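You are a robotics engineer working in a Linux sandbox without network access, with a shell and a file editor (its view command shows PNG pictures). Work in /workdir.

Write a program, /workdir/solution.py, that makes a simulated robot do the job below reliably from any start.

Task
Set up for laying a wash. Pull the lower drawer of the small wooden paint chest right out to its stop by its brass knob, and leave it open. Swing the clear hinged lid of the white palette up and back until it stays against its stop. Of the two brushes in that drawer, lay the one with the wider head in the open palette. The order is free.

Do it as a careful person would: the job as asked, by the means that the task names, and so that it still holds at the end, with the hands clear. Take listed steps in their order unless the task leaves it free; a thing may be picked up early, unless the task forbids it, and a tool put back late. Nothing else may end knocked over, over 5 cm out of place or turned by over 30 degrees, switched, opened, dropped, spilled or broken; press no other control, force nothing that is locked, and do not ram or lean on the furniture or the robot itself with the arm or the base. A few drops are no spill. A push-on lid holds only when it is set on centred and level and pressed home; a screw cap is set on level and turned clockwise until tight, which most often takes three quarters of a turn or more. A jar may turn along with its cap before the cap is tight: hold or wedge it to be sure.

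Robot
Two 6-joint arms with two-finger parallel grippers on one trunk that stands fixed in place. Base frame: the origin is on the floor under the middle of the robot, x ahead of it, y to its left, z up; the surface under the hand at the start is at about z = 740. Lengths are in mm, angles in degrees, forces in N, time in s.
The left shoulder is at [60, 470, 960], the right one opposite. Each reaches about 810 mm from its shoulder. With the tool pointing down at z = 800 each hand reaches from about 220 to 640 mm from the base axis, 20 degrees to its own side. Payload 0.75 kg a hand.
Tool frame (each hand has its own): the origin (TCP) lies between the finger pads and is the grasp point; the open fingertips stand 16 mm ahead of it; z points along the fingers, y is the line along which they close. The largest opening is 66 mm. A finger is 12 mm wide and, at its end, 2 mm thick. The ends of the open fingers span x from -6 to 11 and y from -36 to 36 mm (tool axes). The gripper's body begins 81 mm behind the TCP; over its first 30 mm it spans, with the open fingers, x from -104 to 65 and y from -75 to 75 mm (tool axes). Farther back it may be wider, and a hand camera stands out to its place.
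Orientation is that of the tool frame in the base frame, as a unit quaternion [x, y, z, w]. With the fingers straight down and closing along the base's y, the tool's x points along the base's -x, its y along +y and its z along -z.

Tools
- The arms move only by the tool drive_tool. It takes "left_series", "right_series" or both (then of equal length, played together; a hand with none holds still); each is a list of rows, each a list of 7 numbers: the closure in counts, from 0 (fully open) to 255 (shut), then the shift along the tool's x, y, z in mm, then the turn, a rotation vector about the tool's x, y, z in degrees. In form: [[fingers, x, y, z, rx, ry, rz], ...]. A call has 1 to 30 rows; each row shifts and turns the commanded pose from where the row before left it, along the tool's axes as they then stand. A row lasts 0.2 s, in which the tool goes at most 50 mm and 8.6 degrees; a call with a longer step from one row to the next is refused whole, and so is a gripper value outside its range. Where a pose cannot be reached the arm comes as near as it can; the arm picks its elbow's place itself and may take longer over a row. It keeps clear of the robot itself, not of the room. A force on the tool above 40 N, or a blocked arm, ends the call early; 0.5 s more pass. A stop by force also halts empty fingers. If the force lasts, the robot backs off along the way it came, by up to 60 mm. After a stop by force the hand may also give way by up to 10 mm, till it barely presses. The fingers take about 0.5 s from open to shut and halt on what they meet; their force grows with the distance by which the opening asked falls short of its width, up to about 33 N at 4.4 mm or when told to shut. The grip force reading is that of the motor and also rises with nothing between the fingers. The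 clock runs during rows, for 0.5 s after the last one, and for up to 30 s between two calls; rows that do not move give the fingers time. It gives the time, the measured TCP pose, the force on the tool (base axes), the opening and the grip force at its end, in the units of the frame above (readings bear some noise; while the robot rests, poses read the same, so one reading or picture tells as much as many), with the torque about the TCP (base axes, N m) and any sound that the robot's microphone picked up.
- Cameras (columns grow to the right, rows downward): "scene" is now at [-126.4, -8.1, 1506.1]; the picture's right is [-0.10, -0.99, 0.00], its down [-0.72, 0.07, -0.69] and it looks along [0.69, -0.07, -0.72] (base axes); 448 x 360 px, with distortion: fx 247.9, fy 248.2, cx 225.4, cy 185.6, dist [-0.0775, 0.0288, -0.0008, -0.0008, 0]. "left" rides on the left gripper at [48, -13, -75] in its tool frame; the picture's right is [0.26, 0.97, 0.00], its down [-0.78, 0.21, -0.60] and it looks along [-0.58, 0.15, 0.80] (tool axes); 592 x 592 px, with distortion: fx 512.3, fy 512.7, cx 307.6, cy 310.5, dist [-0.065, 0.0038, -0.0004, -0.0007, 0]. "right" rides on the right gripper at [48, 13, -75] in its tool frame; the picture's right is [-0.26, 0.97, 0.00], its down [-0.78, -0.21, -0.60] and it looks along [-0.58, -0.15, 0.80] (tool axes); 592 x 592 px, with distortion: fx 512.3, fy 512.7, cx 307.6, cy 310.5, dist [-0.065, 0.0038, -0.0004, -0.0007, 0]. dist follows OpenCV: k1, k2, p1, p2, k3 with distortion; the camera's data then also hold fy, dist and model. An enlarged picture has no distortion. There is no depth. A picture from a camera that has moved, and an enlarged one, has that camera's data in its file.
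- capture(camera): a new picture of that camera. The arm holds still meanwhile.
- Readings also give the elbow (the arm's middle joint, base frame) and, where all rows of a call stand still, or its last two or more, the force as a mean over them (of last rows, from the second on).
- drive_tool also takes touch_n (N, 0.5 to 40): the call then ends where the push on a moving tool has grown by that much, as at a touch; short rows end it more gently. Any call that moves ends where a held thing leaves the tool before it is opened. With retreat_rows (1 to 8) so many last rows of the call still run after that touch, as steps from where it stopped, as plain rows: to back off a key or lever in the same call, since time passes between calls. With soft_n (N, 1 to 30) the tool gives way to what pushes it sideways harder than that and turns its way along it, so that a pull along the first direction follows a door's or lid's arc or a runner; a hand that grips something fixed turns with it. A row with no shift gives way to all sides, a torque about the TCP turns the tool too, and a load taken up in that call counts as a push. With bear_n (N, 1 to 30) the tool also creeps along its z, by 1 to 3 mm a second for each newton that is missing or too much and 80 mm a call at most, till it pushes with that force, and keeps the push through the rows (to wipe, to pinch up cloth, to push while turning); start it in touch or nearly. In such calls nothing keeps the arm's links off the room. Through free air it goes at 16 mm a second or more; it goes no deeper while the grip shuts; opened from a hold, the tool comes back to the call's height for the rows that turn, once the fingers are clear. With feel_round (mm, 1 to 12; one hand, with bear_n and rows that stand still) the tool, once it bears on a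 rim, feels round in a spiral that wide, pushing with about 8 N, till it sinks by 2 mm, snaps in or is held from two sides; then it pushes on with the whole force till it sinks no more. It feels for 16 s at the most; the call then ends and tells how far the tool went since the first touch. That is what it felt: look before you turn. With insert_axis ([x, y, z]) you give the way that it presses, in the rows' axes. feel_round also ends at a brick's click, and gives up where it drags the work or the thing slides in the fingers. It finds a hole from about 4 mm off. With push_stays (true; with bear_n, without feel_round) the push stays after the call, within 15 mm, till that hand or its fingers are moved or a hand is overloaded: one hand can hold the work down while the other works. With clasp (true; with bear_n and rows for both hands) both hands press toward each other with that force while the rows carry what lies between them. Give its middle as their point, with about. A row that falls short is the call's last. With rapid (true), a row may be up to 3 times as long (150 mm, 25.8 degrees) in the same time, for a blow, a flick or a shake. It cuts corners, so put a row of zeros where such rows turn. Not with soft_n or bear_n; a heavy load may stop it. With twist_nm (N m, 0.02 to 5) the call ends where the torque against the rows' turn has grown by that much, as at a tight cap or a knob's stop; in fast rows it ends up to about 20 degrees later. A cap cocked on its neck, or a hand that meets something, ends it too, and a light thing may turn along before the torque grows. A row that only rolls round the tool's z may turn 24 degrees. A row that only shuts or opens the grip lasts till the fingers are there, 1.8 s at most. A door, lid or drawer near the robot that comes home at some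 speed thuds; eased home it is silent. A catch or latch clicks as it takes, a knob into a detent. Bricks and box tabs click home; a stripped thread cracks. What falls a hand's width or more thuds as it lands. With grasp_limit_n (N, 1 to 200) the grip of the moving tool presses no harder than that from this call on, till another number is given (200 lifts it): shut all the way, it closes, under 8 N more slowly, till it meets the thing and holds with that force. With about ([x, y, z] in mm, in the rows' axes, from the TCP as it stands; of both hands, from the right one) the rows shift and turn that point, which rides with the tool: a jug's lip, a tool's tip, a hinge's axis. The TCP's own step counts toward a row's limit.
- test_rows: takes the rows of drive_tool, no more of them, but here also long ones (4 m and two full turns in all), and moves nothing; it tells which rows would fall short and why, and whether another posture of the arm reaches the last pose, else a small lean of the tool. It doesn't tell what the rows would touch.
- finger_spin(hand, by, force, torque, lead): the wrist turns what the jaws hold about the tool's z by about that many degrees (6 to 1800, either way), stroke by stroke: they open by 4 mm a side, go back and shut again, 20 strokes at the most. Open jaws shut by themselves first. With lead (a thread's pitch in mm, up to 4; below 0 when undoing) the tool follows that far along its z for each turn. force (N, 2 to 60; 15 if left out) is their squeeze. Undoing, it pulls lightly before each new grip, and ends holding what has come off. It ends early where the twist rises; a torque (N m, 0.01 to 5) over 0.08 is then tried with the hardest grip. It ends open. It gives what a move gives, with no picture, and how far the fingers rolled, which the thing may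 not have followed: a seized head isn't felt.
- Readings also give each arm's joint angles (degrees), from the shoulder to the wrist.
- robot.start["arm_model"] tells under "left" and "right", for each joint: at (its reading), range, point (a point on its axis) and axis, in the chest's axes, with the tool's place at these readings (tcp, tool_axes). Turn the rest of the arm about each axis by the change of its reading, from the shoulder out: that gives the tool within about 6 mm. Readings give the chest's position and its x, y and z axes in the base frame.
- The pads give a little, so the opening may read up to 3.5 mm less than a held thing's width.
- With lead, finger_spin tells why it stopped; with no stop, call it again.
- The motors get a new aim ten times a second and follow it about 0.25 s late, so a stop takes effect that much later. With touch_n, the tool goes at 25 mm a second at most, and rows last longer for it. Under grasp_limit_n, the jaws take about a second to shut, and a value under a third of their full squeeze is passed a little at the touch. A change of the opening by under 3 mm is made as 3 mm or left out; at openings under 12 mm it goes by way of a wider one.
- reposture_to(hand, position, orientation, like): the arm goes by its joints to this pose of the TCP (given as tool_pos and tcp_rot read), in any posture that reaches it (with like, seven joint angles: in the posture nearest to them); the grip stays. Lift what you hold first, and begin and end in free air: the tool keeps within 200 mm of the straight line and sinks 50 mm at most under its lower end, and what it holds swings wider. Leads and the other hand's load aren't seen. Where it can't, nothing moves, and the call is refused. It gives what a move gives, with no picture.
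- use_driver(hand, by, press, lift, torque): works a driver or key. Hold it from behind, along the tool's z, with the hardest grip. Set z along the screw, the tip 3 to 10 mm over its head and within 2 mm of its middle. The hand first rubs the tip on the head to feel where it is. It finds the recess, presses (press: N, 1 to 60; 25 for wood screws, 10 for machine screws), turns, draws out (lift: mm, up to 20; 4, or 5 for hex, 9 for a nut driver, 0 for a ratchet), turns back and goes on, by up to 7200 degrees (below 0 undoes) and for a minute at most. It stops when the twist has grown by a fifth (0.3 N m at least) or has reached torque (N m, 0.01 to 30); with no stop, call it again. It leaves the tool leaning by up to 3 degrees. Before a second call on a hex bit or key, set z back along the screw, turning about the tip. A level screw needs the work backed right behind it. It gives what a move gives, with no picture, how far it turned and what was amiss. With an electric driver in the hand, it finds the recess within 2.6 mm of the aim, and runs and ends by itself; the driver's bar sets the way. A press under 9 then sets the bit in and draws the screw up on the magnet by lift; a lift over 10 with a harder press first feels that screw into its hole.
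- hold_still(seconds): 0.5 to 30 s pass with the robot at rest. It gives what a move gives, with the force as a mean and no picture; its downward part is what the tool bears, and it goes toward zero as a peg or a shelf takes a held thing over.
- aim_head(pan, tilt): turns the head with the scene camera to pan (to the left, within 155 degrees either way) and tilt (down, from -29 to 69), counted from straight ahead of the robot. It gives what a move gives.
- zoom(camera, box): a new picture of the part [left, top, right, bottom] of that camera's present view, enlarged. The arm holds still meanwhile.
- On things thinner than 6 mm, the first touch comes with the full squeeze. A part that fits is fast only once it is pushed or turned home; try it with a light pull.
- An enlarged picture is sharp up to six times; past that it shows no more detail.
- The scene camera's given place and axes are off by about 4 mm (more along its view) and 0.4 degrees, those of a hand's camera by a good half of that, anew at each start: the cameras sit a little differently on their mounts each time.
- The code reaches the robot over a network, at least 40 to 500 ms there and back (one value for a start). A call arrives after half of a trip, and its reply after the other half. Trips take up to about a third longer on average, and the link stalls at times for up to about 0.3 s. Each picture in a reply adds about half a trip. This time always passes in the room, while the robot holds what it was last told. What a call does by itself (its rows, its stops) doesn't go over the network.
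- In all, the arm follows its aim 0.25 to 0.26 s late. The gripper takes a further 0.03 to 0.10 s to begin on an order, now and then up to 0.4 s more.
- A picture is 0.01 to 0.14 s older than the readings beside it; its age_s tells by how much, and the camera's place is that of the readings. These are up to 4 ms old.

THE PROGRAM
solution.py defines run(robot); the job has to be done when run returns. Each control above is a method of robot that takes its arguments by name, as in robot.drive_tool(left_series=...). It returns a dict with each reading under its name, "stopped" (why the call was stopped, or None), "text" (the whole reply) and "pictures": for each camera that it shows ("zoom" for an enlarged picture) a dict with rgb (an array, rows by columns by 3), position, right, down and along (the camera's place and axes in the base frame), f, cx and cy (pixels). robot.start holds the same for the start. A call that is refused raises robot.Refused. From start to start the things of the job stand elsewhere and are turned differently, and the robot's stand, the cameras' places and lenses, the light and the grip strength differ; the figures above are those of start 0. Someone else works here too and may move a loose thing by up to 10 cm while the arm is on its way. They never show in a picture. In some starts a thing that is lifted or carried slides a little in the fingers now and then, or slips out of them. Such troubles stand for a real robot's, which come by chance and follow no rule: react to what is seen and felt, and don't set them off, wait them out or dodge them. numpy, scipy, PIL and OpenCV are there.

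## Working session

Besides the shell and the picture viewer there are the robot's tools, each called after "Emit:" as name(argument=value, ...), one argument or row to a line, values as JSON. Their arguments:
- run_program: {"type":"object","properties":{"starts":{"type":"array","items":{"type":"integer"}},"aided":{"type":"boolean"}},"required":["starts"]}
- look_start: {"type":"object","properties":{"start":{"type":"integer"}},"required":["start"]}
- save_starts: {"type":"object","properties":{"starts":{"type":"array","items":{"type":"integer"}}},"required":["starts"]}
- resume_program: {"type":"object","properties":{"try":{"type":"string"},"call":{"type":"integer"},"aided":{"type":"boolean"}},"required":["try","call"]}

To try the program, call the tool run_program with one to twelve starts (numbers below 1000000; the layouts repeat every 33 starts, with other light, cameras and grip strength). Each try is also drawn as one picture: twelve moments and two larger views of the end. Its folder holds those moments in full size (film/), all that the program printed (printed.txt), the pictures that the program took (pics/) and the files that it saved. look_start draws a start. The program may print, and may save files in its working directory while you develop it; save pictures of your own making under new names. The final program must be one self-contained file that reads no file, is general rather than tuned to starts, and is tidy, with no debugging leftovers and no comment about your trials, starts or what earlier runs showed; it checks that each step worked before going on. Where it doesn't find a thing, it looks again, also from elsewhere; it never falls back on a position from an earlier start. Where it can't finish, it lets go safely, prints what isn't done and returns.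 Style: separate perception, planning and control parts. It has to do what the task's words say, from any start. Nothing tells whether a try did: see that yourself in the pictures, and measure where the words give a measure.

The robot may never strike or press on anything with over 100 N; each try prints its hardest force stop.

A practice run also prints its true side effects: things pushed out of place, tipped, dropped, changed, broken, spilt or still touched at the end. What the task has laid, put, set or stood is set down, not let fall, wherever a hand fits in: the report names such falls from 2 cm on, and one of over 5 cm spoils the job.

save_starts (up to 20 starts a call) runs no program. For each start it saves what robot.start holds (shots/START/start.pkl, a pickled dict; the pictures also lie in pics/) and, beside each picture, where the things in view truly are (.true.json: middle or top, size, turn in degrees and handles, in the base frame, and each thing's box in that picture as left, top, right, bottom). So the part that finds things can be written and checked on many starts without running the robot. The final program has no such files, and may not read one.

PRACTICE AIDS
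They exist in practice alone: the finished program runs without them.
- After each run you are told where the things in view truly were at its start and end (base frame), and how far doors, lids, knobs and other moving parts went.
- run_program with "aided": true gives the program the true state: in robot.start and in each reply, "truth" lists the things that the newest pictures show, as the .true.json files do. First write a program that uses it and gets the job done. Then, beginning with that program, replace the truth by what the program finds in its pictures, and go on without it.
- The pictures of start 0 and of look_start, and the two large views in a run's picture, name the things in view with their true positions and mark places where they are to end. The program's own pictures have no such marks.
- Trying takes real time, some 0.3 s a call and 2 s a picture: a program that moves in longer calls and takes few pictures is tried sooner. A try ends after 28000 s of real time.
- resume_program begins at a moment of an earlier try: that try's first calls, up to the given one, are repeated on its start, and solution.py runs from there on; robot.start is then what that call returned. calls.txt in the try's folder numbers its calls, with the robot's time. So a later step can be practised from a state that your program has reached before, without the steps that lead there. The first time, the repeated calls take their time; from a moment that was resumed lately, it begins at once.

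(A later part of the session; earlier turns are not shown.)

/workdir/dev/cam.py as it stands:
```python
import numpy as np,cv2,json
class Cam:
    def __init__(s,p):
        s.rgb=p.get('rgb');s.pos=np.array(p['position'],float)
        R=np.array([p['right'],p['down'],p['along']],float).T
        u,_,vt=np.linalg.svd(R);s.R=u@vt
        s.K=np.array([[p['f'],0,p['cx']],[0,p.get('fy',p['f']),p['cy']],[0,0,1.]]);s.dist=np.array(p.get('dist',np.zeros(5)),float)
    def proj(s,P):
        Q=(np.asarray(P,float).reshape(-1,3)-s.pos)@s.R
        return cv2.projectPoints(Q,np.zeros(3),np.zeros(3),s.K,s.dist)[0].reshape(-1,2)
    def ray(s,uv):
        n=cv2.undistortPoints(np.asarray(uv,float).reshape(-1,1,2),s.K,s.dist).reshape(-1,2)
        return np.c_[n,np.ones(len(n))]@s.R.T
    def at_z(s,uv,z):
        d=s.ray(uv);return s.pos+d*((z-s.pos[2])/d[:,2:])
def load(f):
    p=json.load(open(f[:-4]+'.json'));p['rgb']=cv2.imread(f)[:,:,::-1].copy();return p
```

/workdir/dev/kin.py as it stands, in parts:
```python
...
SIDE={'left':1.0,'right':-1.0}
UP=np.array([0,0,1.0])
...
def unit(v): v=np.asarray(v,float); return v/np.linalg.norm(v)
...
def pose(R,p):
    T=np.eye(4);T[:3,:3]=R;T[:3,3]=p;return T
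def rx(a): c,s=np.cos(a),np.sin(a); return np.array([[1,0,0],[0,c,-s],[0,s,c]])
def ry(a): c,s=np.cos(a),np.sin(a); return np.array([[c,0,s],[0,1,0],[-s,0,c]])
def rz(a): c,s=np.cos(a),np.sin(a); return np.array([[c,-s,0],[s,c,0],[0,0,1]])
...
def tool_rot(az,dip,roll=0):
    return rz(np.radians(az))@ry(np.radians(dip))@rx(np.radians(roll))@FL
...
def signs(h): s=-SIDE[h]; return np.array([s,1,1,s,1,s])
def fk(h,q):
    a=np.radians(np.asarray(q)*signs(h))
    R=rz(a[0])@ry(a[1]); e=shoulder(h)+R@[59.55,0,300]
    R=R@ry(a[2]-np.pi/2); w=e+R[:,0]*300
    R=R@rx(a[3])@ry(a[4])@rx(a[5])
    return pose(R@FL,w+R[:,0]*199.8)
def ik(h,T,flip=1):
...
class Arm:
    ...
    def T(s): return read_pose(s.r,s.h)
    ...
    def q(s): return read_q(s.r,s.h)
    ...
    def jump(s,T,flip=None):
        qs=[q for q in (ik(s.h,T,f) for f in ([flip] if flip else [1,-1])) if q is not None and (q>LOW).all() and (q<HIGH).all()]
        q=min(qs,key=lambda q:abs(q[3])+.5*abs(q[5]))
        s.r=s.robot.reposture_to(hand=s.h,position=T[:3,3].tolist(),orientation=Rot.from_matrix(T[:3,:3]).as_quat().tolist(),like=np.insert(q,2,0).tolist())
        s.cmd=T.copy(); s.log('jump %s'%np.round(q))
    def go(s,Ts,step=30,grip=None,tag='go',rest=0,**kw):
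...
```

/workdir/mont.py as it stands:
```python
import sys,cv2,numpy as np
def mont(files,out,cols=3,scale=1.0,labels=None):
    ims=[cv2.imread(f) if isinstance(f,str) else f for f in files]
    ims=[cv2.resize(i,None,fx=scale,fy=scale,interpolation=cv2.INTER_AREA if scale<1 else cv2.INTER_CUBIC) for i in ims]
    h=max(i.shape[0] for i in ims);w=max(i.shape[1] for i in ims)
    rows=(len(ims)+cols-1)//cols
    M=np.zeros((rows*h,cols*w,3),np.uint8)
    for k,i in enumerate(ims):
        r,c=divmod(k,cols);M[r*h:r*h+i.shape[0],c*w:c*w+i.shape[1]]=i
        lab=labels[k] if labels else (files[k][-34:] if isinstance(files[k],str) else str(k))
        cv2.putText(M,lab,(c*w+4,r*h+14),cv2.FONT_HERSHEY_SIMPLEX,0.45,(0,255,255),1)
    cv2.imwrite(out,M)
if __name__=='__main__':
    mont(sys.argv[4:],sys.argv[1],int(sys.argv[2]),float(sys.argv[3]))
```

```bash
cd /workdir; grep -v '^\[' runs/004_start2/printed.txt | cut -c1-170; python3 mont.py v/a.png 4 0.7 $(ls runs/004_start2/pics/*_right.png | sed -n 2,9p)
```

```text
jump [ 30.  19. 105.  96. -21. -82.] t=3.2 p=[577.1, -256.4, 948.6] e=[-0.2  1.6 -2.4] F=[3.1, 0.4, 3.7] w=66.0 g=0.0 q=[ 30  19 105  96 -20 -82]  
go t=5.0 p=[603.5, -256.6, 815.4] e=[-6.6 -1.2 -9.2] F=[-11.5, -4.9, 6.8] w=66.0 g=0.1 q=[ 28  39 101  57 -23 -41]  
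go t=6.7 p=[637.3, -254.2, 795.1] e=[-6.3 -1.5 -7.7] F=[-13.5, -6.1, 6.9] w=66.0 g=0.1 q=[ 26  46  92  58 -21 -44]  
go t=8.2 p=[662.6, -251.5, 776.8] e=[-6.  -0.8 -9.6] F=[-14.8, -5.5, 7.5] w=66.0 g=0.1 q=[ 25  51  84  62 -19 -49]  
go t=9.4 p=[670.6, -250.0, 771.1] e=[-6.4  0.  -9.9] F=[-14.6, -6.5, 8.7] w=66.0 g=0.1 q=[ 25  53  81  64 -19 -52]  
go t=11.1 p=[674.2, -258.6, 770.1] e=[ -2.8  -8.6 -10.9] F=[-15.2, -8.9, 9.4] w=14.6 g=32.5 q=[ 24  53  80  66 -19 -53]  
go t=12.7 p=[659.6, -254.6, 760.9] e=[ 10.5  -2.4 -20.1] F=[-12.2, -4.9, 4.5] w=0.0 g=25.5 q=[ 25  53  84  61 -20 -48] stopped in row 3 (right hand): the held thing left 
go t=14.0 p=[660.1, -254.0, 761.1] e=[0.5 0.6 0.2] F=[-6.6, -0.7, 4.0] w=65.8 g=0.1 q=[ 25  53  83  62 -19 -48]  
go t=14.9 p=[633.2, -257.6, 760.9] e=[ -1.3  -1.  -16.3] F=[14.5, 6.0, -11.1] w=65.8 g=0.2 q=[ 26  50  92  51 -23 -36]  
go t=16.9 p=[635.0, -259.9, 957.6] e=[  0.5  -3.3 -19.6] F=[-1.2, -0.6, -7.8] w=65.8 g=0.1 q=[  26   26   90  120  -20 -110]  
jump [23. 36. 55.  3. 98. 19.] t=20.2 p=[505.3, -262.8, 954.3] e=[-2.2  0.8 -6.7] F=[-19.4, -8.3, -4.6] w=65.8 g=0.1 q=[24 37 56  4 98 19]  
jump [-26. -11. 104.   0.  87. -26.] t=22.1 p=[332.7, -600.0, 1042.5] e=[ 2.7  0.  -7.5] F=[12.0, -4.5, 5.3] w=65.8 g=0.0 q=[-26 -10 104   0  87 -26]  
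```

View /workdir/v/a.png

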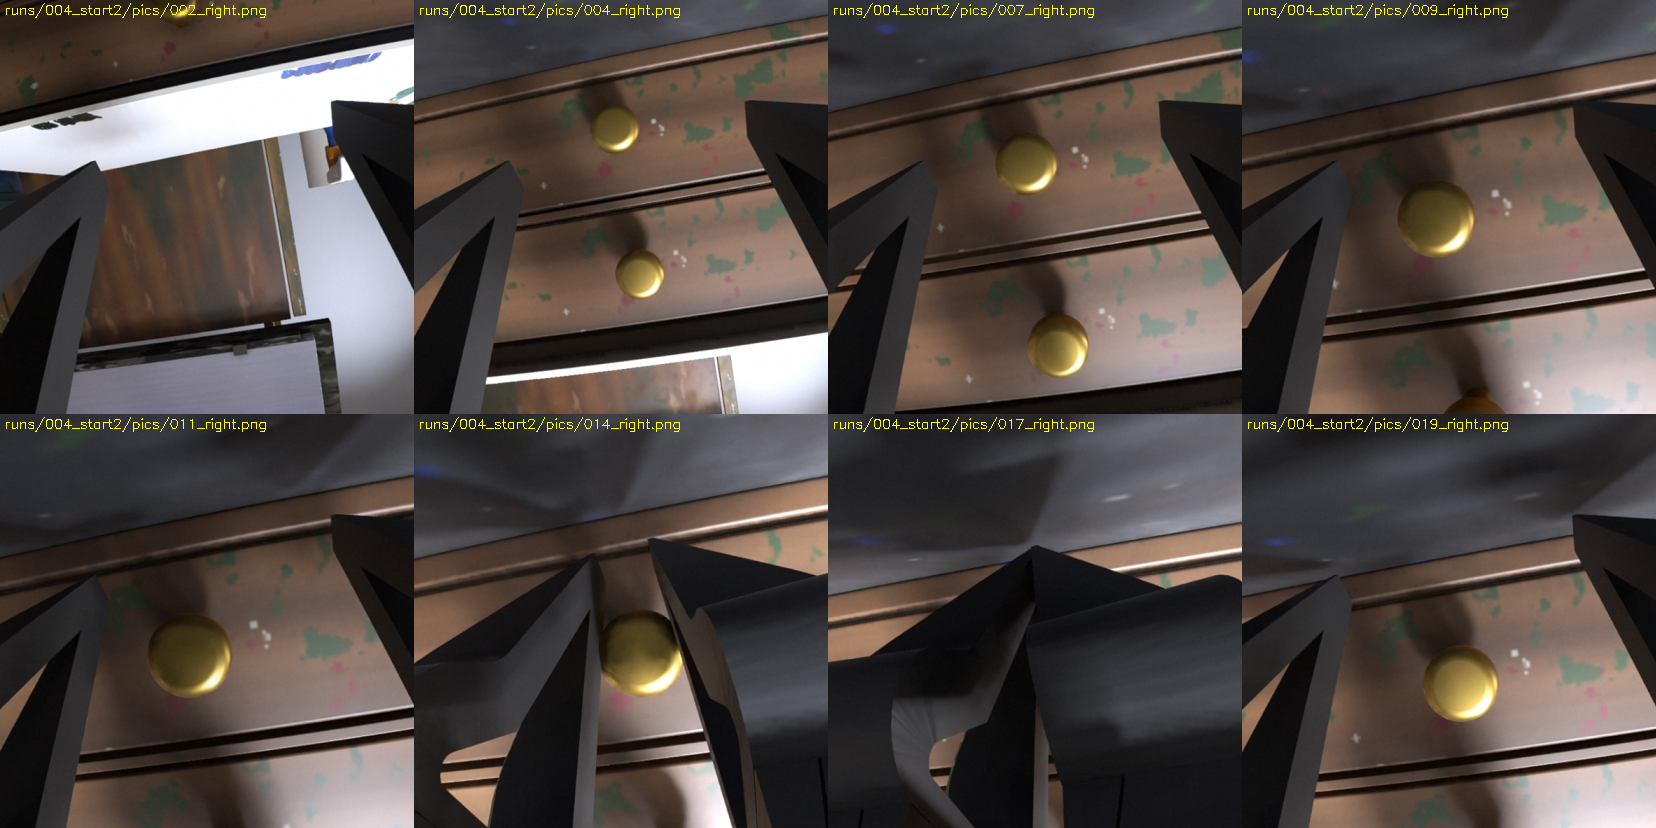

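```bash
cd /workdir; cat > dev/knob.py <<'E'
import numpy as np,cv2
from cam import *
def knob_px(rgb):
    f=cv2.GaussianBlur(rgb.astype(np.float32),(0,0),1.2)+4
    y=(f[...,1]-f[...,2])/(f[...,1]+f[...,2])
    m=cv2.morphologyEx((y>0.27).astype(np.uint8),cv2.MORPH_OPEN,np.ones((3,3)))
    out=[]
    for c in cv2.findContours(m,cv2.RETR_EXTERNAL,cv2.CHAIN_APPROX_NONE)[0]:
        h=cv2.convexHull(c);A=cv2.contourArea(h);(u,v),r=cv2.minEnclosingCircle(h)
        if A>900 and A/(np.pi*r*r)>0.75: out.append(h.reshape(-1,2))
    return out,y
def knob_pos(pic,D=18.0):
    c=Cam(pic);res=[]
    for h in knob_px(c.rgb)[0]:
        d=c.ray(h);d/=np.linalg.norm(d,axis=1)[:,None]
        n=np.linalg.lstsq(d,np.ones(len(d)),rcond=None)[0];ang=np.arccos(1/np.linalg.norm(n))
        res.append(c.pos+n/np.linalg.norm(n)*D/2/np.tan(ang))
    return sorted(res,key=lambda p:p[2])
if __name__=='__main__':
    import glob
    for f in sorted(glob.glob('runs/004_start2/pics/*_right.png'))[2:9]:
        r=knob_pos(load(f));print(f,np.round(r,1).tolist(),np.linalg.norm(r[0]-r[1]) if len(r)==2 else '')
E
PYTHONPATH=dev python3 dev/knob.py
```

```text
Traceback (most recent call last):
  File "/workdir/dev/knob.py", line 1, in <module>
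    import numpy as np,cv2
ModuleNotFoundError: No module named 'cv2'
```

```bash
cd /workdir; echo $PYTHONPATH; python3 dev/knob.py
```

```text
runs/004_start2/pics/004_right.png [[650.2, -258.5, 787.6], [651.6, -261.1, 843.8]] 56.21807018787379
runs/004_start2/pics/007_right.png [[654.8, -257.3, 784.0], [655.5, -259.9, 839.9]] 55.92219357922774
runs/004_start2/pics/009_right.png [[658.0, -256.6, 781.0]] 
runs/004_start2/pics/011_right.png [[658.9, -256.1, 779.9]] 
runs/004_start2/pics/014_right.png [[662.3, -256.7, 780.2]] 
runs/004_start2/pics/017_right.png [] 
runs/004_start2/pics/019_right.png [[659.1, -256.2, 779.0]] 
```

```bash
cd /workdir; sed -i 's/D=18.0/D=21.2/' dev/knob.py; python3 dev/knob.py
cat >> dev/kin.py <<'E'
    def settle(s,p,n=3,tol=1.5):
        for i in range(n):
            e=p-s.T[:3,3]
            if np.linalg.norm(e)<tol: break
            s.go(pose(s.cmd[:3,:3],s.cmd[:3,3]+e),8,tag='settle')
E
cat > solution.py <<'E'
import sys;sys.path.insert(0,'/workdir/dev')
from kin import *
from knob import *
def run(robot):
    tr={t['name']:t for t in robot.start['truth']}
    k=np.array(tr['lower paint drawer']['handles'][0]);out=unit(tr['lower paint drawer']['axis']);az=np.degrees(np.arctan2(-out[1],-out[0]))
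    k0=k
    a=Arm(robot,'right')
    R=tool_rot(az,28)
    a.jump(pose(R,k+out*100+UP*170),-1)
    def see():
        r=knob_pos(robot.capture(camera='right')['pictures']['right']);print('knob',np.round(r[0]-k0,1),'in tool',np.round((r[0]-a.T[:3,3])@a.T[:3,:3],1));return r[0]
    a.go(pose(R,k-R[:,2]*80));k=see()
    a.go(pose(R,k-R[:,2]*20),10);k=see()
    a.settle(k+R[:,2]*2);k=see()
    a.settle(k+R[:,2]*2);k=see()
    a.go(a.cmd,grip=255);robot.capture(camera='right')
    p0=a.cmd[:3,3].copy()
    for i in range(1,8):
        if not a.go(pose(R,p0+out*26*i+UP*5),7): break
    robot.capture(camera='right')
    a.go(pose(R,a.cmd[:3,3]-out*15))
    a.go(a.cmd,grip=0);robot.capture(camera='right')
    a.go(pose(R,a.cmd[:3,3]-R[:,2]*30))
    a.go(pose(R,a.cmd[:3,3]+UP*200))
    a.jump(pose(tool_rot(az,110),k+out*100+UP*180),1);print(robot.capture(camera='right')['truth'])
    a.jump(pose(tool_rot(0,90),[330,-600,1050]),1)
    c=Cam(robot.capture(camera='scene')['pictures']['scene']);u,v=c.proj(k+out*60)[0]
    robot.zoom(camera='scene',box=[u-50,v-40,u+50,v+40])
E
```

```text
runs/004_start2/pics/004_right.png [[674.5, -259.8, 782.2], [676.1, -262.9, 848.3]] 66.2123937768292
runs/004_start2/pics/007_right.png [[673.8, -259.0, 781.6], [674.7, -262.0, 847.4]] 65.86391688220175
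runs/004_start2/pics/009_right.png [[673.2, -258.6, 781.2]] 
runs/004_start2/pics/011_right.png [[672.7, -258.3, 780.9]] 
runs/004_start2/pics/014_right.png [[676.2, -257.7, 781.5]] 
runs/004_start2/pics/017_right.png [] 
runs/004_start2/pics/019_right.png [[674.9, -257.7, 781.4]] 
```

Emit:
run_program(
  starts=[2],
  aided=true,
)

```text
start 2: the program crashed; ended at 21 s after 22 calls; force stops 0; side effects: lower drawer was not taken as far as it goes; picture: runs/005_start2/film.png
truly, at the start (base frame, mm): lower paint drawer middle [784.0, -241.0, 769.0], slid to 0.0 (shut 0.0, open 155.0); palette lid middle [386.0, 110.0, 784.0], turned to -0.0 degrees (shut 0.0, open 109.0); palette middle [389.0, 111.0, 756.0], turned -172.0 degrees
truly, at the end (base frame, mm): lower paint drawer middle [789.0, -239.0, 769.0], slid to 0.0 (shut 0.0, open 155.0); palette lid middle [386.0, 110.0, 784.0], turned to -0.0 degrees (shut 0.0, open 109.0); palette middle [389.0, 111.0, 756.0], turned -172.0 degrees; test board middle [809.0, -236.0, 890.0], turned -176.0 degrees; upper paint drawer middle [789.0, -239.0, 835.0], slid to 0.0 (shut 0.0, open 155.0); paint chest middle [822.0, -237.0, 814.0], turned -176.0 degrees; water bucket middle [881.0, -566.0, 833.0], turned -175.0 degrees
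truly, parts that move: lower paint drawer slides from 0 (shut) to 155 (open) mm: 0 at the start, 0 to 0 on the way, 0 at the end; palette lid turns from 0 (shut) to 109 (open) degrees: -0 at the start, -0 to -0 on the way, -0 at the end; upper paint drawer slides from 0 (shut) to 155 (open) mm: 0 at the start, 0 to 0 on the way, 0 at the end
5, -262.9, 782.9] e=[-6.8 -1.5 -9.1] F=[-16.0, -5.6, 7.7] w=66.0 g=0.1 q=[ 25  50  90  44 -26 -31]  
knob [-1.7 -8.5  1.9] in tool [-11.2   2.6  20.2]
settle t=8.5 p=[678.4, -258.5, 780.5] e=[ -5.4  -1.7 -10.5] F=[-17.1, -5.8, 7.5] w=66.0 g=0.0 q=[ 24  53  82  50 -22 -38]  
settle t=9.3 p=[678.4, -258.8, 780.0] e=[ -4.1  -2.1 -12.4] F=[-5.8, -3.2, 3.6] w=66.0 g=0.1 q=[ 24  53  82  50 -22 -38]  
settle t=10.1 p=[678.3, -258.8, 779.6] e=[ -2.9  -2.6 -14.8] F=[5.0, 0.8, -2.6] w=66.0 g=0.0 q=[ 24  53  82  50 -22 -39]  
knob [-3.2 -7.5  1. ] in tool [ 0.1  1.6 -5. ]
settle t=11.1 p=[674.4, -257.4, 775.8] e=[ -4.1  -2.7 -20. ] F=[11.2, 3.7, -5.6] w=66.0 g=0.1 q=[ 24  53  83  50 -22 -39]  
settle t=12.0 p=[673.6, -258.5, 774.8] e=[ -6.   -3.8 -26.2] F=[11.4, 4.1, -9.9] w=66.0 g=0.1 q=[ 24  53  83  51 -22 -39]  
settle t=12.8 p=[671.8, -259.0, 772.7] e=[ -9.8  -5.5 -34.6] F=[5.0, 1.6, -10.2] w=66.0 g=0.0 q=[ 24  53  83  53 -22 -41]  
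knob [-3.2 -8.4  1.2] in tool [-9.2  0.3 -3.1]
go t=14.1 p=[671.0, -259.3, 771.2] e=[-10.6  -5.8 -36.1] F=[1.5, 0.7, -2.8] w=11.5 g=32.7 q=[ 24  53  83  54 -22 -41]  
go t=15.8 p=[660.6, -259.7, 778.6] e=[  5.   -4.1 -33.7] F=[-7.4, -3.3, 1.4] w=0.0 g=25.3 q=[ 25  51  86  51 -23 -39] stopped in row 3 (right hand): the held thing left the tool; the commanded pose is now the measured one ['stopped in row 3 (right hand): the held thing left the tool; the commanded pose is now the measured one']
go t=16.7 p=[667.5, -255.3, 773.2] e=[-8.1  3.2 -5.4] F=[-27.4, -7.8, 10.2] w=0.0 g=25.2 q=[ 25  53  85  47 -24 -34]  
go t=17.9 p=[674.0, -258.1, 776.6] e=[-1.6  0.4 -2. ] F=[-9.3, -4.3, 3.2] w=65.8 g=0.0 q=[ 24  54  84  46 -24 -34]  
go t=19.1 p=[647.5, -261.5, 776.8] e=[ -1.6  -0.9 -15.9] F=[15.0, 6.2, -11.3] w=65.8 g=0.1 q=[ 25  50  91  43 -27 -30]  
go t=21.1 p=[648.7, -259.5, 974.8] e=[ -0.4   1.1 -17.9] F=[0.6, -1.3, -8.1] w=65.8 g=0.1 q=[ 25  27  88 107 -19 -98]  
Traceback (most recent call last):
  File "solution.py", line 26, in run
    a.jump(pose(tool_rot(az,110),k+out*100+UP*180),1);print(robot.capture(camera='right')['truth'])
    ~~~~~~^^^^^^^^^^^^^^^^^^^^^^^^^^^^^^^^^^^^^^^^^^^
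  File "/workdir/dev/kin.py", line 53, in jump
    q=min(qs,key=lambda q:abs(q[3])+.5*abs(q[5]))
ValueError: min() iterable argument is empty
```

```bash
cd /workdir; cat > solution.py <<'E'
import sys;sys.path.insert(0,'/workdir/dev')
from kin import *
def log(s,tag):
    qc=ik(s.h,s.cmd,np.sign(s.q[4]));r=s.r
    print(f"{tag[:12]:12s} t={r['clock']} cmd={np.round(s.cmd[:3,3],1)} e={np.round(s.T[:3,3]-s.cmd[:3,3],1)} dq={np.round(s.q-qc,1)} F={r[s.h+'_contact_force']}",r['stopped'] or '')
Arm.log=log
def run(robot):
    a=Arm(robot,'right')
    R=tool_rot(-22,28);p=np.array([680,-540,800.])
    a.jump(pose(R,p+[-100,0,170]),-1)
    a.go(pose(R,p-R[:,2]*80));a.go(pose(R,p),10)
    for d in [[0,0,0]]*2+[[0,0,4]]*7+[[0,0,-4]]*7+[[-4,0,0]]*5+[[4,0,0]]*5+[[0,4,0]]*4+[[0,-4,0]]*4+[[0,0,60],[0,0,-60],[-60,0,0],[60,0,0]]:
        a.go(pose(R,a.cmd[:3,3]+d),8,tag=str(d))
    for i in range(3):
        a.r=robot.hold_still(seconds=5);a.log('hold')
E
```

```text
(no output)
```

Emit:
run_program(
  starts=[2],
  aided=true,
)

```text
start 2: the program ran to its end; ended at 60 s after 44 calls; force stops 0; side effects: lower drawer was not taken as far as it goes; picture: runs/006_start2/film.png
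truly, at the start (base frame, mm): lower paint drawer middle [784.0, -241.0, 769.0], slid to 0.0 (shut 0.0, open 155.0); palette lid middle [386.0, 110.0, 784.0], turned to -0.0 degrees (shut 0.0, open 109.0); palette middle [389.0, 111.0, 756.0], turned -172.0 degrees
truly, at the end (base frame, mm): lower paint drawer middle [784.0, -241.0, 769.0], slid to 0.0 (shut 0.0, open 155.0); palette lid middle [386.0, 110.0, 784.0], turned to -0.0 degrees (shut 0.0, open 109.0); palette middle [389.0, 111.0, 756.0], turned -172.0 degrees; water bucket middle [881.0, -566.0, 833.0], turned -175.0 degrees; bucket handle middle [888.0, -649.0, 850.0], turned to -36.0 degrees (shut -36.0, open 100.0); upper paint drawer middle [784.0, -241.0, 835.0], slid to 0.0 (shut 0.0, open 155.0); paint chest middle [817.0, -238.0, 814.0], turned -175.0 degrees; test board middle [805.0, -237.0, 890.0], turned -175.0 degrees
truly, parts that move: lower paint drawer slides from 0 (shut) to 155 (open) mm: 0 at the start, 0 to 0 on the way, 0 at the end; palette lid turns from 0 (shut) to 109 (open) degrees: -0 at the start, -0 to -0 on the way, -0 at the end; upper paint drawer slides from 0 (shut) to 155 (open) mm: 0 at the start, 0 to 0 on the way, 0 at the end; bucket handle turns from -36 (shut) to 100 (open) degrees: -36 at the start, -36 to -36 on the way, -36 at the end
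  800.] e=[ -7.8   0.4 -28.2] dq=[-0.1  2.7 -0.2  0.1  0.4 -0.2] F=[14.8, 0.5, -11.4] 
[4, 0, 0]    t=24.9 cmd=[ 664. -540.  800.] e=[-10.1  -0.5 -26.2] dq=[-0.1  2.2  0.6  0.   0.1  0. ] F=[-5.8, -0.5, -5.0] 
[4, 0, 0]    t=25.7 cmd=[ 668. -540.  800.] e=[-10.1  -0.6 -22.3] dq=[-0.1  1.7  0.9 -0.1  0.   0.2] F=[-8.7, 0.8, -2.7] 
[4, 0, 0]    t=26.5 cmd=[ 672. -540.  800.] e=[ -8.   -0.6 -17.2] dq=[-0.1  1.2  0.7  0.1  0.  -0. ] F=[-11.7, 0.9, 1.2] 
[4, 0, 0]    t=27.3 cmd=[ 676. -540.  800.] e=[ -7.   -0.8 -12.2] dq=[-0.1  0.7  0.9 -0.  -0.1  0.2] F=[-13.9, 0.8, 4.2] 
[4, 0, 0]    t=28.1 cmd=[ 680. -540.  800.] e=[-6.1 -1.  -7.8] dq=[-0.1  0.2  1.  -0.1 -0.2  0.2] F=[-15.9, -0.1, 7.7] 
[0, 4, 0]    t=28.9 cmd=[ 680. -536.  800.] e=[-6.1 -1.1 -9. ] dq=[-0.1  0.3  0.8 -0.1  0.1  0.3] F=[-10.3, -0.1, 5.8] 
[0, 4, 0]    t=29.7 cmd=[ 680. -532.  800.] e=[-6.  -1.  -9.6] dq=[-0.1  0.3  0.8  0.   0.3  0.2] F=[-9.9, -1.0, 6.7] 
[0, 4, 0]    t=30.5 cmd=[ 680. -528.  800.] e=[-5.8 -0.6 -9.4] dq=[-0.1  0.3  0.7  0.2  0.3 -0. ] F=[-13.3, -1.2, 7.2] 
[0, 4, 0]    t=31.3 cmd=[ 680. -524.  800.] e=[-5.2 -1.3 -9. ] dq=[-0.2  0.3  0.6  0.2  0.5 -0.1] F=[-13.8, -1.4, 8.2] 
[0, -4, 0]   t=32.1 cmd=[ 680. -528.  800.] e=[-4.7  1.4 -8.5] dq=[ 0.2  0.4  0.5  0.7  0.2 -0.6] F=[-13.1, 1.5, 6.7] 
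[0, -4, 0]   t=32.9 cmd=[ 680. -532.  800.] e=[-4.6  1.1 -8.1] dq=[ 0.2  0.4  0.5  0.9 -0.  -0.9] F=[-11.5, 1.6, 6.7] 
[0, -4, 0]   t=33.7 cmd=[ 680. -536.  800.] e=[-4.2  1.4 -8. ] dq=[ 0.2  0.4  0.4  0.9  0.1 -0.9] F=[-14.2, 1.9, 6.8] 
[0, -4, 0]   t=34.5 cmd=[ 680. -540.  800.] e=[-4.1  2.2 -7.9] dq=[ 0.3  0.4  0.4  1.1  0.  -1. ] F=[-12.9, 1.6, 5.2] 
[0, 0, 60]   t=36.7 cmd=[ 680. -540.  860.] e=[ -5.    1.6 -28.5] dq=[ 0.2  2.7 -0.   0.1 -0.2  0. ] F=[14.4, 0.3, -10.6] 
[0, 0, -60]  t=38.9 cmd=[ 680. -540.  800.] e=[ -5.1   1.1 -10.1] dq=[-0.   0.4  0.5  0.4  0.5 -0.4] F=[-13.9, 0.4, 8.3] 
[-60, 0, 0]  t=41.1 cmd=[ 620. -540.  800.] e=[ -6.7   0.4 -25.4] dq=[ 0.1  2.7 -0.4  0.6  0.4 -0.4] F=[13.7, -1.2, -11.6] 
[60, 0, 0]   t=43.3 cmd=[ 680. -540.  800.] e=[-4.6 -0.6 -9.6] dq=[-0.   0.6  0.5  0.4 -0.2 -0.1] F=[-15.6, -0.3, 6.9] 
hold         t=48.9 cmd=[ 680. -540.  800.] e=[-3.4 -0.1 -9.6] dq=[ 0.1  0.7  0.1  0.5 -0.1 -0.2] F=[-11.1, -0.1, 4.9] 
hold         t=54.5 cmd=[ 680. -540.  800.] e=[-3.   0.2 -9.9] dq=[ 0.1  0.8  0.   0.5  0.  -0.2] F=[-6.6, 0.4, 4.5] 
hold         t=60.1 cmd=[ 680. -540.  800.] e=[ -2.9   0.7 -10.3] dq=[ 0.1  0.9 -0.1  0.6  0.  -0.2] F=[-4.0, -0.8, 3.6]
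```

```bash
cd /workdir; head -28 $(ls -d runs/* | tail -1)/printed.txt
```

```text
jump [ -1.   t=3.2 cmd=[ 580. -540.  970.] e=[ 0.3  2.3 -1.9] dq=[ 0.   0.2  0.  -0.5  0.7  0.3] F=[3.4, -0.5, 4.7] 
go           t=4.8 cmd=[ 614.5 -513.5  837.6] e=[-6.1 -1.5 -8.4] dq=[-0.3  0.2  1.  -0.6  0.5  0.4] F=[-11.6, -1.4, 7.9] 
go           t=7.2 cmd=[ 680. -540.  800.] e=[-5.9  2.3 -7.1] dq=[ 0.1  0.   1.2 -0.7  0.   0.7] F=[-14.9, 1.0, 6.5] 
[0, 0, 0]    t=8.0 cmd=[ 680. -540.  800.] e=[-5.5  2.3 -7. ] dq=[ 0.1  0.   1.1 -0.7  0.   0.6] F=[-15.2, 1.5, 6.4] 
[0, 0, 0]    t=8.8 cmd=[ 680. -540.  800.] e=[-5.5  2.2 -7. ] dq=[ 0.1  0.   1.1 -0.7  0.   0.6] F=[-13.9, -0.1, 6.0] 
[0, 0, 4]    t=9.6 cmd=[ 680. -540.  804.] e=[ -6.2   1.8 -12.2] dq=[ 0.1  0.6  0.9 -0.5  0.1  0.5] F=[-13.4, 1.4, 2.6] 
[0, 0, 4]    t=10.4 cmd=[ 680. -540.  808.] e=[ -6.5   2.  -16.9] dq=[ 0.1  1.2  0.7 -0.7  0.1  0.7] F=[-2.2, 0.9, -1.1] 
[0, 0, 4]    t=11.2 cmd=[ 680. -540.  812.] e=[ -7.2   2.1 -21.7] dq=[ 0.1  1.7  0.6 -0.8  0.1  0.8] F=[0.0, 0.1, -5.2] 
[0, 0, 4]    t=12.0 cmd=[ 680. -540.  816.] e=[ -7.7   1.9 -26.3] dq=[ 0.1  2.3  0.4 -1.  -0.   1. ] F=[9.8, -0.5, -9.1] 
[0, 0, 4]    t=12.8 cmd=[ 680. -540.  820.] e=[ -7.8   1.9 -28.2] dq=[ 0.1  2.6  0.3 -1.  -0.1  1. ] F=[14.9, 0.1, -12.6] 
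[0, 0, 4]    t=13.6 cmd=[ 680. -540.  824.] e=[ -7.7   1.3 -29.5] dq=[-0.   2.6  0.3 -1.   0.1  0.9] F=[11.1, 1.0, -10.9] 
[0, 0, 4]    t=14.4 cmd=[ 680. -540.  828.] e=[ -7.7   0.7 -30.6] dq=[-0.   2.8  0.2 -0.7  0.1  0.6] F=[7.6, 0.1, -10.8] 
[0, 0, -4]   t=15.2 cmd=[ 680. -540.  824.] e=[ -6.9   1.6 -26. ] dq=[-0.   2.2  0.3 -0.8  0.4  0.6] F=[10.8, 0.9, -7.6] 
[0, 0, -4]   t=16.0 cmd=[ 680. -540.  820.] e=[ -6.4   1.5 -20.9] dq=[-0.   1.7  0.4 -0.6  0.4  0.4] F=[5.4, 0.2, -2.7] 
[0, 0, -4]   t=16.8 cmd=[ 680. -540.  816.] e=[ -5.7   1.4 -15.5] dq=[-0.   1.1  0.5 -0.6  0.4  0.5] F=[4.1, -0.7, 0.0] 
[0, 0, -4]   t=17.6 cmd=[ 680. -540.  812.] e=[ -5.1   1.2 -10.6] dq=[-0.   0.5  0.7 -0.4  0.4  0.3] F=[-4.1, -1.1, 5.5] 
[0, 0, -4]   t=18.5 cmd=[ 680. -540.  808.] e=[-5.2  0.7 -8.4] dq=[-0.   0.3  0.8 -0.3  0.3  0.4] F=[-8.6, -1.0, 6.1] 
[0, 0, -4]   t=19.3 cmd=[ 680. -540.  804.] e=[-6.3  0.2 -9.6] dq=[-0.   0.3  1.   0.2  0.1 -0. ] F=[-10.1, 0.2, 6.7] 
[0, 0, -4]   t=20.1 cmd=[ 680. -540.  800.] e=[ -6.1   0.3 -11. ] dq=[-0.   0.5  0.7  0.3  0.2 -0.2] F=[-12.9, 0.2, 8.7] 
[-4, 0, 0]   t=20.9 cmd=[ 676. -540.  800.] e=[ -1.8   0.3 -10.2] dq=[-0.   1.  -0.2  0.4  0.3 -0.3] F=[7.2, -0.2, 1.8] 
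[-4, 0, 0]   t=21.7 cmd=[ 672. -540.  800.] e=[ -3.5   0.7 -15.9] dq=[ 0.   1.5 -0.3  0.2  0.3 -0.1] F=[9.6, 0.2, -2.8] 
[-4, 0, 0]   t=22.5 cmd=[ 668. -540.  800.] e=[ -5.1   0.8 -21. ] dq=[ 0.   2.  -0.3  0.3  0.5 -0.4] F=[13.4, -0.6, -7.3] 
[-4, 0, 0]   t=23.3 cmd=[ 664. -540.  800.] e=[ -7.3   0.3 -26.5] dq=[-0.1  2.5 -0.1  0.2  0.5 -0.2] F=[14.4, -0.8, -9.2] 
[-4, 0, 0]   t=24.1 cmd=[ 660. -540.  800.] e=[ -7.8   0.4 -28.2] dq=[-0.1  2.7 -0.2  0.1  0.4 -0.2] F=[14.8, 0.5, -11.4] 
[4, 0, 0]    t=24.9 cmd=[ 664. -540.  800.] e=[-10.1  -0.5 -26.2] dq=[-0.1  2.2  0.6  0.   0.1  0. ] F=[-5.8, -0.5, -5.0] 
[4, 0, 0]    t=25.7 cmd=[ 668. -540.  800.] e=[-10.1  -0.6 -22.3] dq=[-0.1  1.7  0.9 -0.1  0.   0.2] F=[-8.7, 0.8, -2.7] 
[4, 0, 0]    t=26.5 cmd=[ 672. -540.  800.] e=[ -8.   -0.6 -17.2] dq=[-0.1  1.2  0.7  0.1  0.  -0. ] F=[-11.7, 0.9, 1.2] 
[4, 0, 0]    t=27.3 cmd=[ 676. -540.  800.] e=[ -7.   -0.8 -12.2] dq=[-0.1  0.7  0.9 -0.  -0.1  0.2] F=[-13.9, 0.8, 4.2] 
```

```bash
cd /workdir
cat > solution.py <<'E'
import sys,pickle;sys.path.insert(0,'/workdir/dev')
from kin import *
Arm.log=lambda s,t:None
def run(robot):
    rng=np.random.default_rng(1);D=[]
    arms={h:Arm(robot,h) for h in SIDE}
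    for h,a in arms.items(): a.jump(pose(tool_rot(0,90),[380,SIDE[h]*470,1080]),1)
    for h,a in arms.items():
        qc=ik(h,a.cmd,1)
        for i in range(24):
            while True:
                q=np.array([rng.uniform(-5,20),rng.uniform(-15,55),rng.uniform(15,120),rng.uniform(-90,90),rng.uniform(15,110),rng.uniform(-120,120)])
                P=np.array([fk(h,qc+(q-qc)*t)[:3,3] for t in np.linspace(0,1,10)])
                if P[:,2].min()>(900 if h=='left' else 990) and P[:,0].max()<740 and (P[:,1]*SIDE[h]).min()>170 and abs(q-qc).min()>6: break
            sg=np.sign(q-qc)
            n=int(abs(q-qc).max()/3.5)+1
            qs=[qc+(q-sg*3-qc)*t for t in np.linspace(0,1,n+1)[1:]]+[q-sg*d for d in (2,1.2,0.6,0.2,0)]
            ok=a.go([fk(h,x) for x in qs],45);qc=q
            if not ok: print('stop',a.r['stopped']);return
            D.append((h,0,q,sg,a.q,a.r[h+'_contact_force'],a.r[h+'_torque']))
            q=q-sg*5
            a.go([fk(h,q+sg*d) for d in (3,2,1.2,0.6,0.2,0)],45);qc=q
            D.append((h,1,q,-sg,a.q,a.r[h+'_contact_force'],a.r[h+'_torque']))
            pickle.dump(D,open('fr.pkl','wb'))
        a.jump(pose(tool_rot(0,90),[380,SIDE[h]*470,1080]),1)
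E
```

```text
(no output)
```

Emit:
run_program(
  starts=[0,10,11],
  aided=true,
)

```text
start 0: the program ran to its end; ended at 512 s after 134 calls; force stops 0; side effects: lower drawer was not taken as far as it goes; picture: runs/007_start0/film.png
truly, at the start (base frame, mm): lower paint drawer middle [834.0, -291.0, 769.0], slid to 0.0 (shut 0.0, open 155.0); palette lid middle [444.0, -77.0, 784.0], turned to -0.0 degrees (shut 0.0, open 109.0); palette middle [447.0, -77.0, 756.0], turned 175.0 degrees
truly, at the end (base frame, mm): lower paint drawer middle [834.0, -291.0, 769.0], slid to 0.0 (shut 0.0, open 155.0); palette lid middle [444.0, -77.0, 784.0], turned to -0.0 degrees (shut 0.0, open 109.0); palette middle [447.0, -77.0, 756.0], turned 175.0 degrees
truly, parts that move: lower paint drawer slides from 0 (shut) to 155 (open) mm: 0 at the start, 0 to 0 on the way, 0 at the end; palette lid turns from 0 (shut) to 109 (open) degrees: -0 at the start, -0 to -0 on the way, -0 at the end; upper paint drawer slides from 0 (shut) to 155 (open) mm: 0 at the start, 0 to 0 on the way, 0 at the end; easel frame turns from 0 (shut) to 7 (open) degrees: 0 at the start, 0 to 0 on the way, 0 at the end

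start 10: the program ran to its end; ended at 555 s after 134 calls; force stops 0; side effects: lower drawer was not taken as far as it goes; picture: runs/007_start10/film.png
truly, at the start (base frame, mm): lower paint drawer middle [835.0, -240.0, 769.0], slid to 0.0 (shut 0.0, open 155.0); palette lid middle [451.0, -10.0, 784.0], turned to -0.0 degrees (shut 0.0, open 109.0); palette middle [450.0, -7.0, 756.0], turned -70.0 degrees
truly, at the end (base frame, mm): lower paint drawer middle [835.0, -240.0, 769.0], slid to 0.0 (shut 0.0, open 155.0); palette lid middle [451.0, -10.0, 784.0], turned to -0.0 degrees (shut 0.0, open 109.0); palette middle [450.0, -7.0, 756.0], turned -70.0 degrees
truly, parts that move: lower paint drawer slides from 0 (shut) to 155 (open) mm: 0 at the start, 0 to 0 on the way, 0 at the end; palette lid turns from 0 (shut) to 109 (open) degrees: -0 at the start, -0 to -0 on the way, -0 at the end; upper paint drawer slides from 0 (shut) to 155 (open) mm: 0 at the start, 0 to 0 on the way, 0 at the end; bucket handle turns from -36 (shut) to 100 (open) degrees: -36 at the start, -36 to -36 on the way, -36 at the end; easel frame turns from 0 (shut) to 7 (open) degrees: 0 at the start, 0 to 0 on the way, 0 at the end

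start 11: the program crashed; ended at 541 s after 134 calls; force stops 0; side effects: lower drawer was not taken as far as it goes; picture: runs/007_start11/film.png
truly, at the start (base frame, mm): lower paint drawer middle [834.0, -241.0, 769.0], slid to 0.0 (shut 0.0, open 155.0); palette lid middle [508.0, 198.0, 784.0], turned to -0.0 degrees (shut 0.0, open 109.0); palette middle [508.0, 201.0, 756.0], turned -87.0 degrees
truly, at the end (base frame, mm): lower paint drawer middle [834.0, -241.0, 769.0], slid to 0.0 (shut 0.0, open 155.0); palette lid middle [508.0, 198.0, 784.0], turned to -0.0 degrees (shut 0.0, open 109.0); palette middle [508.0, 201.0, 756.0], turned -87.0 degrees
truly, parts that move: lower paint drawer slides from 0 (shut) to 155 (open) mm: 0 at the start, 0 to 0 on the way, 0 at the end; palette lid turns from 0 (shut) to 109 (open) degrees: -0 at the start, -0 to -0 on the way, -0 at the end; upper paint drawer slides from 0 (shut) to 155 (open) mm: 0 at the start, 0 to 0 on the way, 0 at the end; easel frame turns from 0 (shut) to 7 (open) degrees: 0 at the start, 0 to 0 on the way, 0 at the end; bucket handle turns from -36 (shut) to 100 (open) degrees: -36 at the start, -36 to -36 on the way, -36 at the end
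Traceback (most recent call last):
  File "solution.py", line 25, in run
    a.jump(pose(tool_rot(0,90),[380,SIDE[h]*470,1080]),1)
    ~~~~~~^^^^^^^^^^^^^^^^^^^^^^^^^^^^^^^^^^^^^^^^^^^^^^^
  File "/workdir/dev/kin.py", line 54, in jump
    s.r=s.robot.reposture_to(hand=s.h,position=T[:3,3].tolist(),orientation=Rot.from_matrix(T[:3,:3]).as_quat().tolist(),like=np.insert(q,2,0).tolist())
        ~~~~~~~~~~~~~~~~~~~~^^^^^^^^^^^^^^^^^^^^^^^^^^^^^^^^^^^^^^^^^^^^^^^^^^^^^^^^^^^^^^^^^^^^^^^^^^^^^^^^^^^^^^^^^^^^^^^^^^^^^^^^^^^^^^^^^^^^^^^^^^^^
Refused: it found no way there; nothing moved
```

```bash
cd /workdir; cat > dev/fitfr.py <<'E'
from kin import *
import pickle,glob
np.set_printoptions(precision=2,suppress=True,linewidth=150)
def feats(h,q):
    a=np.radians(q*signs(h));R0=rz(a[0]);R1=R0@ry(a[1]);R2=R1@ry(a[2]-np.pi/2);R3=R2@rx(a[3]);R4=R3@ry(a[4]);T=fk(h,q)
    rad=R0[:,0];z=T[:3,2];m=np.cross(z,-UP)
    return (R1@[59.55,0,300])@rad/300,R2[:,0]@rad,z@rad,m@R2[:,0]*signs(h)[3],m@R3[:,1]
for f in sorted(glob.glob('runs/*/fr.pkl')):
  D=pickle.load(open(f,'rb'))
  for h in SIDE:
    d=[x for x in D if x[0]==h]
    if not d: continue
    F=np.array([feats(h,x[4]) for x in d]);S=np.array([x[3] for x in d]);E=np.array([x[4]-x[2] for x in d]);one=np.ones(len(d))
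    print(f,h,len(d))
    for j,cols in ((0,[]),(1,[0,1,2]),(2,[1,2]),(3,[3]),(4,[4]),(5,[])):
        G=F[:,cols];A=np.c_[one,G,-S[:,j],-S[:,[j]]*(G if j<3 else abs(G))]
        if j in(1,2):A=A[:,1:]
        c=np.linalg.lstsq(A,E[:,j],rcond=None)[0];print('  j',j,c,'rms %.2f'%np.std(A@c-E[:,j]))
E
python3 dev/fitfr.py
```

```text
runs/007_start0/fr.pkl left 48
  j 0 [0.1  0.15] rms 0.14
  j 1 [ 0.84  0.57 -0.32  0.28  0.73  0.4   0.3 ] rms 0.51
  j 2 [ 0.9   0.94  0.54 -0.17  0.21] rms 0.98
  j 3 [-0.15  0.44  0.05  0.3 ] rms 0.61
  j 4 [-0.12 -0.16  0.27  0.03] rms 0.39
  j 5 [0.24 0.16] rms 0.66
runs/007_start0/fr.pkl right 48
  j 0 [-0.05  0.12] rms 0.59
  j 1 [ 1.98 -0.05  1.47  0.2   0.19  0.83 -0.01] rms 0.91
  j 2 [ 0.9  -2.06 -1.26  1.78  0.31] rms 1.87
  j 3 [-0.41  0.78  0.55 -0.47] rms 1.63
  j 4 [0.03 0.93 0.26 0.08] rms 0.85
  j 5 [0.1  0.15] rms 1.68
runs/007_start10/fr.pkl left 48
  j 0 [0.1  0.13] rms 0.21
  j 1 [ 0.35  0.85 -0.64  0.25  0.64  0.49  0.06] rms 0.54
  j 2 [ 0.8   1.56  0.88 -0.46  0.08] rms 1.01
  j 3 [-0.06  0.41  0.12  0.1 ] rms 0.43
  j 4 [ 0.01 -0.52  0.37 -0.1 ] rms 0.43
  j 5 [0.04 0.15] rms 0.57
runs/007_start10/fr.pkl right 48
  j 0 [-0.14  0.14] rms 0.14
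  j 1 [ 1.59  0.17  1.23  1.03  0.38 -0.14 -0.03] rms 0.76
  j 2 [ 0.82 -1.8  -1.42  1.96  0.04] rms 1.49
  j 3 [-0.21  0.64  0.39 -0.15] rms 1.07
  j 4 [0.03 0.8  0.26 0.07] rms 0.61
  j 5 [0.07 0.22] rms 1.28
runs/007_start11/fr.pkl left 48
  j 0 [0.09 0.16] rms 0.20
  j 1 [ 0.41  0.7  -0.32  0.    0.65  0.88  0.  ] rms 0.53
  j 2 [ 0.99  1.08  1.52 -1.15 -0.02] rms 0.98
  j 3 [-0.12  0.42 -0.04  0.36] rms 0.48
  j 4 [-0.14 -0.27  0.34 -0.18] rms 0.47
  j 5 [0.09 0.07] rms 0.57
runs/007_start11/fr.pkl right 48
  j 0 [-0.04  0.1 ] rms 0.52
  j 1 [1.67 0.32 1.11 0.55 0.56 0.29 0.2 ] rms 0.81
  j 2 [ 0.64 -1.73  0.13  0.18  0.48] rms 1.67
  j 3 [-0.41  0.75  0.26 -0.19] rms 1.33
  j 4 [ 0.04  0.87  0.22 -0.1 ] rms 0.69
  j 5 [0.06 0.16] rms 1.43
```

```bash
cd /workdir; cat > dev/fitfr.py <<'E'
from kin import *
import pickle,glob
from scipy.optimize import least_squares
np.set_printoptions(precision=2,suppress=True,linewidth=150)
def feats(h,q):
    a=np.radians(q*signs(h));R0=rz(a[0]);R1=R0@ry(a[1]);R2=R1@ry(a[2]-np.pi/2);R3=R2@rx(a[3]);R4=R3@ry(a[4]);T=fk(h,q)
    rad=R0[:,0];z=T[:3,2];m=np.cross(z,-UP)
    return (R1@[59.55,0,300])@rad/300,R2[:,0]@rad,z@rad,m@R2[:,0]*signs(h)[3],m@R3[:,1]
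for f in sorted(glob.glob('runs/*/fr.pkl')):
  D=pickle.load(open(f,'rb'))
  for h in SIDE:
    d=[x for x in D if x[0]==h]
    F=np.array([feats(h,x[4]) for x in d]);S=np.array([x[3] for x in d]);one=np.ones(len(d));Ts=[fk(h,x[2]) for x in d];Q=np.array([x[4] for x in d])
    p0=np.array([380,SIDE[h]*470,1080])
    def res(x,pr=False):
        R=Rot.from_rotvec(np.radians(x[3:])).as_matrix();Dl=pose(R,p0+x[:3]-R@p0)
        E=Q-np.array([ik(h,Dl@T) if ik(h,Dl@T) is not None else q for T,q in zip(Ts,Q)]);out=[]
        for j,cols in ((0,[]),(1,[0,1,2]),(2,[1,2]),(3,[3]),(4,[4]),(5,[])):
            G=F[:,cols];A=np.c_[G,-S[:,j],-S[:,[j]]*(G if j<3 else abs(G))]
            c=np.linalg.lstsq(A,E[:,j],rcond=None)[0];out.append(A@c-E[:,j])
            if pr: print('  j',j,c,'rms %.2f'%np.std(out[-1]))
        return np.concatenate(out)
    x=least_squares(res,np.zeros(6),diff_step=1e-3,x_scale=1).x;print(f,h,x);r=res(x,True)
print(r.reshape(6,-1)[1:3])
E
python3 dev/fitfr.py
```

```text
runs/007_start0/fr.pkl left [ 0.14 -1.12 -0.27 -0.14 -0.22  0.11]
  j 0 [0.15] rms 0.10
  j 1 [1.02 0.56 0.15 0.64 0.48 0.15 0.19] rms 0.33
  j 2 [ 0.84  0.09 -0.37  0.81  0.22] rms 0.67
  j 3 [0.52 0.15 0.15] rms 0.24
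  j 4 [0.15 0.25 0.06] rms 0.27
  j 5 [0.19] rms 0.34
runs/007_start0/fr.pkl right [-0.2  -0.74  0.47 -0.22  0.23  0.08]
  j 0 [0.16] rms 0.16
  j 1 [ 0.68  0.99 -0.07 -0.38  0.44  1.27  0.09] rms 0.38
  j 2 [ 0.18  0.21 -0.24  0.67 -0.07] rms 0.54
  j 3 [0.44 0.05 0.23] rms 0.23
  j 4 [0.1  0.24 0.01] rms 0.27
  j 5 [0.08] rms 0.27
runs/007_start10/fr.pkl left [-1.44 -0.94  1.26 -0.16 -0.42  0.08]
  j 0 [0.17] rms 0.11
  j 1 [ 1.12  1.05 -0.02  0.56  0.25  0.35 -0.07] rms 0.32
  j 2 [ 0.46  0.53  0.19  0.28 -0.02] rms 0.61
  j 3 [0.51 0.18 0.02] rms 0.21
  j 4 [ 0.03  0.31 -0.05] rms 0.27
  j 5 [0.17] rms 0.25
runs/007_start10/fr.pkl right [-0.64 -0.63  0.05 -0.19  0.38  0.09]
  j 0 [0.11] rms 0.15
  j 1 [ 0.91  0.93 -0.22  0.04  0.48  0.84  0.05] rms 0.39
  j 2 [-0.01  0.36 -0.46  0.9  -0.05] rms 0.55
  j 3 [0.39 0.17 0.15] rms 0.28
  j 4 [ 0.    0.27 -0.  ] rms 0.27
  j 5 [0.14] rms 0.37
runs/007_start11/fr.pkl left [-0.3  -0.53 -1.03 -0.03 -0.01  0.07]
  j 0 [0.16] rms 0.14
  j 1 [ 1.09  0.46  0.16  0.22  0.31  0.81 -0.11] rms 0.39
  j 2 [ 0.7   0.15  0.84 -0.43 -0.08] rms 0.66
  j 3 [0.5  0.05 0.22] rms 0.22
  j 4 [ 0.06  0.3  -0.14] rms 0.32
  j 5 [0.09] rms 0.32
runs/007_start11/fr.pkl right [ 0.04 -1.27 -1.29 -0.22  0.64 -0.03]
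  j 0 [0.12] rms 0.12
  j 1 [ 0.95  0.7  -0.22 -0.38  0.3   1.34  0.25] rms 0.33
  j 2 [-0.06  0.34 -0.23  0.58  0.21] rms 0.50
  j 3 [ 0.37 -0.03  0.23] rms 0.26
  j 4 [0.09 0.18 0.02] rms 0.25
  j 5 [0.18] rms 0.37
[[ 0.14  0.2   0.09 -0.25 -0.12 -0.2  -0.01 -0.42  0.1   0.18 -0.19  0.18  0.27  0.92 -0.09 -0.2   0.22  0.42  0.1   0.08  0.18  0.2  -0.08  0.39
  -0.2  -0.16  0.09  0.05  0.18  0.1  -0.23 -0.05 -0.38 -0.56 -0.46 -0.1  -0.18  0.08 -0.35 -0.28  0.11 -0.26  0.16  0.57 -0.12 -0.2  -0.05  1.33]
 [-0.51 -0.37  0.22  0.16  0.25 -0.18  0.64  0.27 -0.26 -0.88  0.86 -0.48 -0.55 -1.08  0.12  0.25 -0.07 -0.69 -0.07 -0.64  0.46 -1.12 -0.32 -0.83
  -0.03 -0.32 -0.4  -0.22  0.09 -0.09  0.33  0.34  0.43  0.8   0.63  1.11  0.66  0.17  0.77 -0.04  0.1  -0.05  0.16  0.1   0.22  0.22  0.52  0.01]]
```

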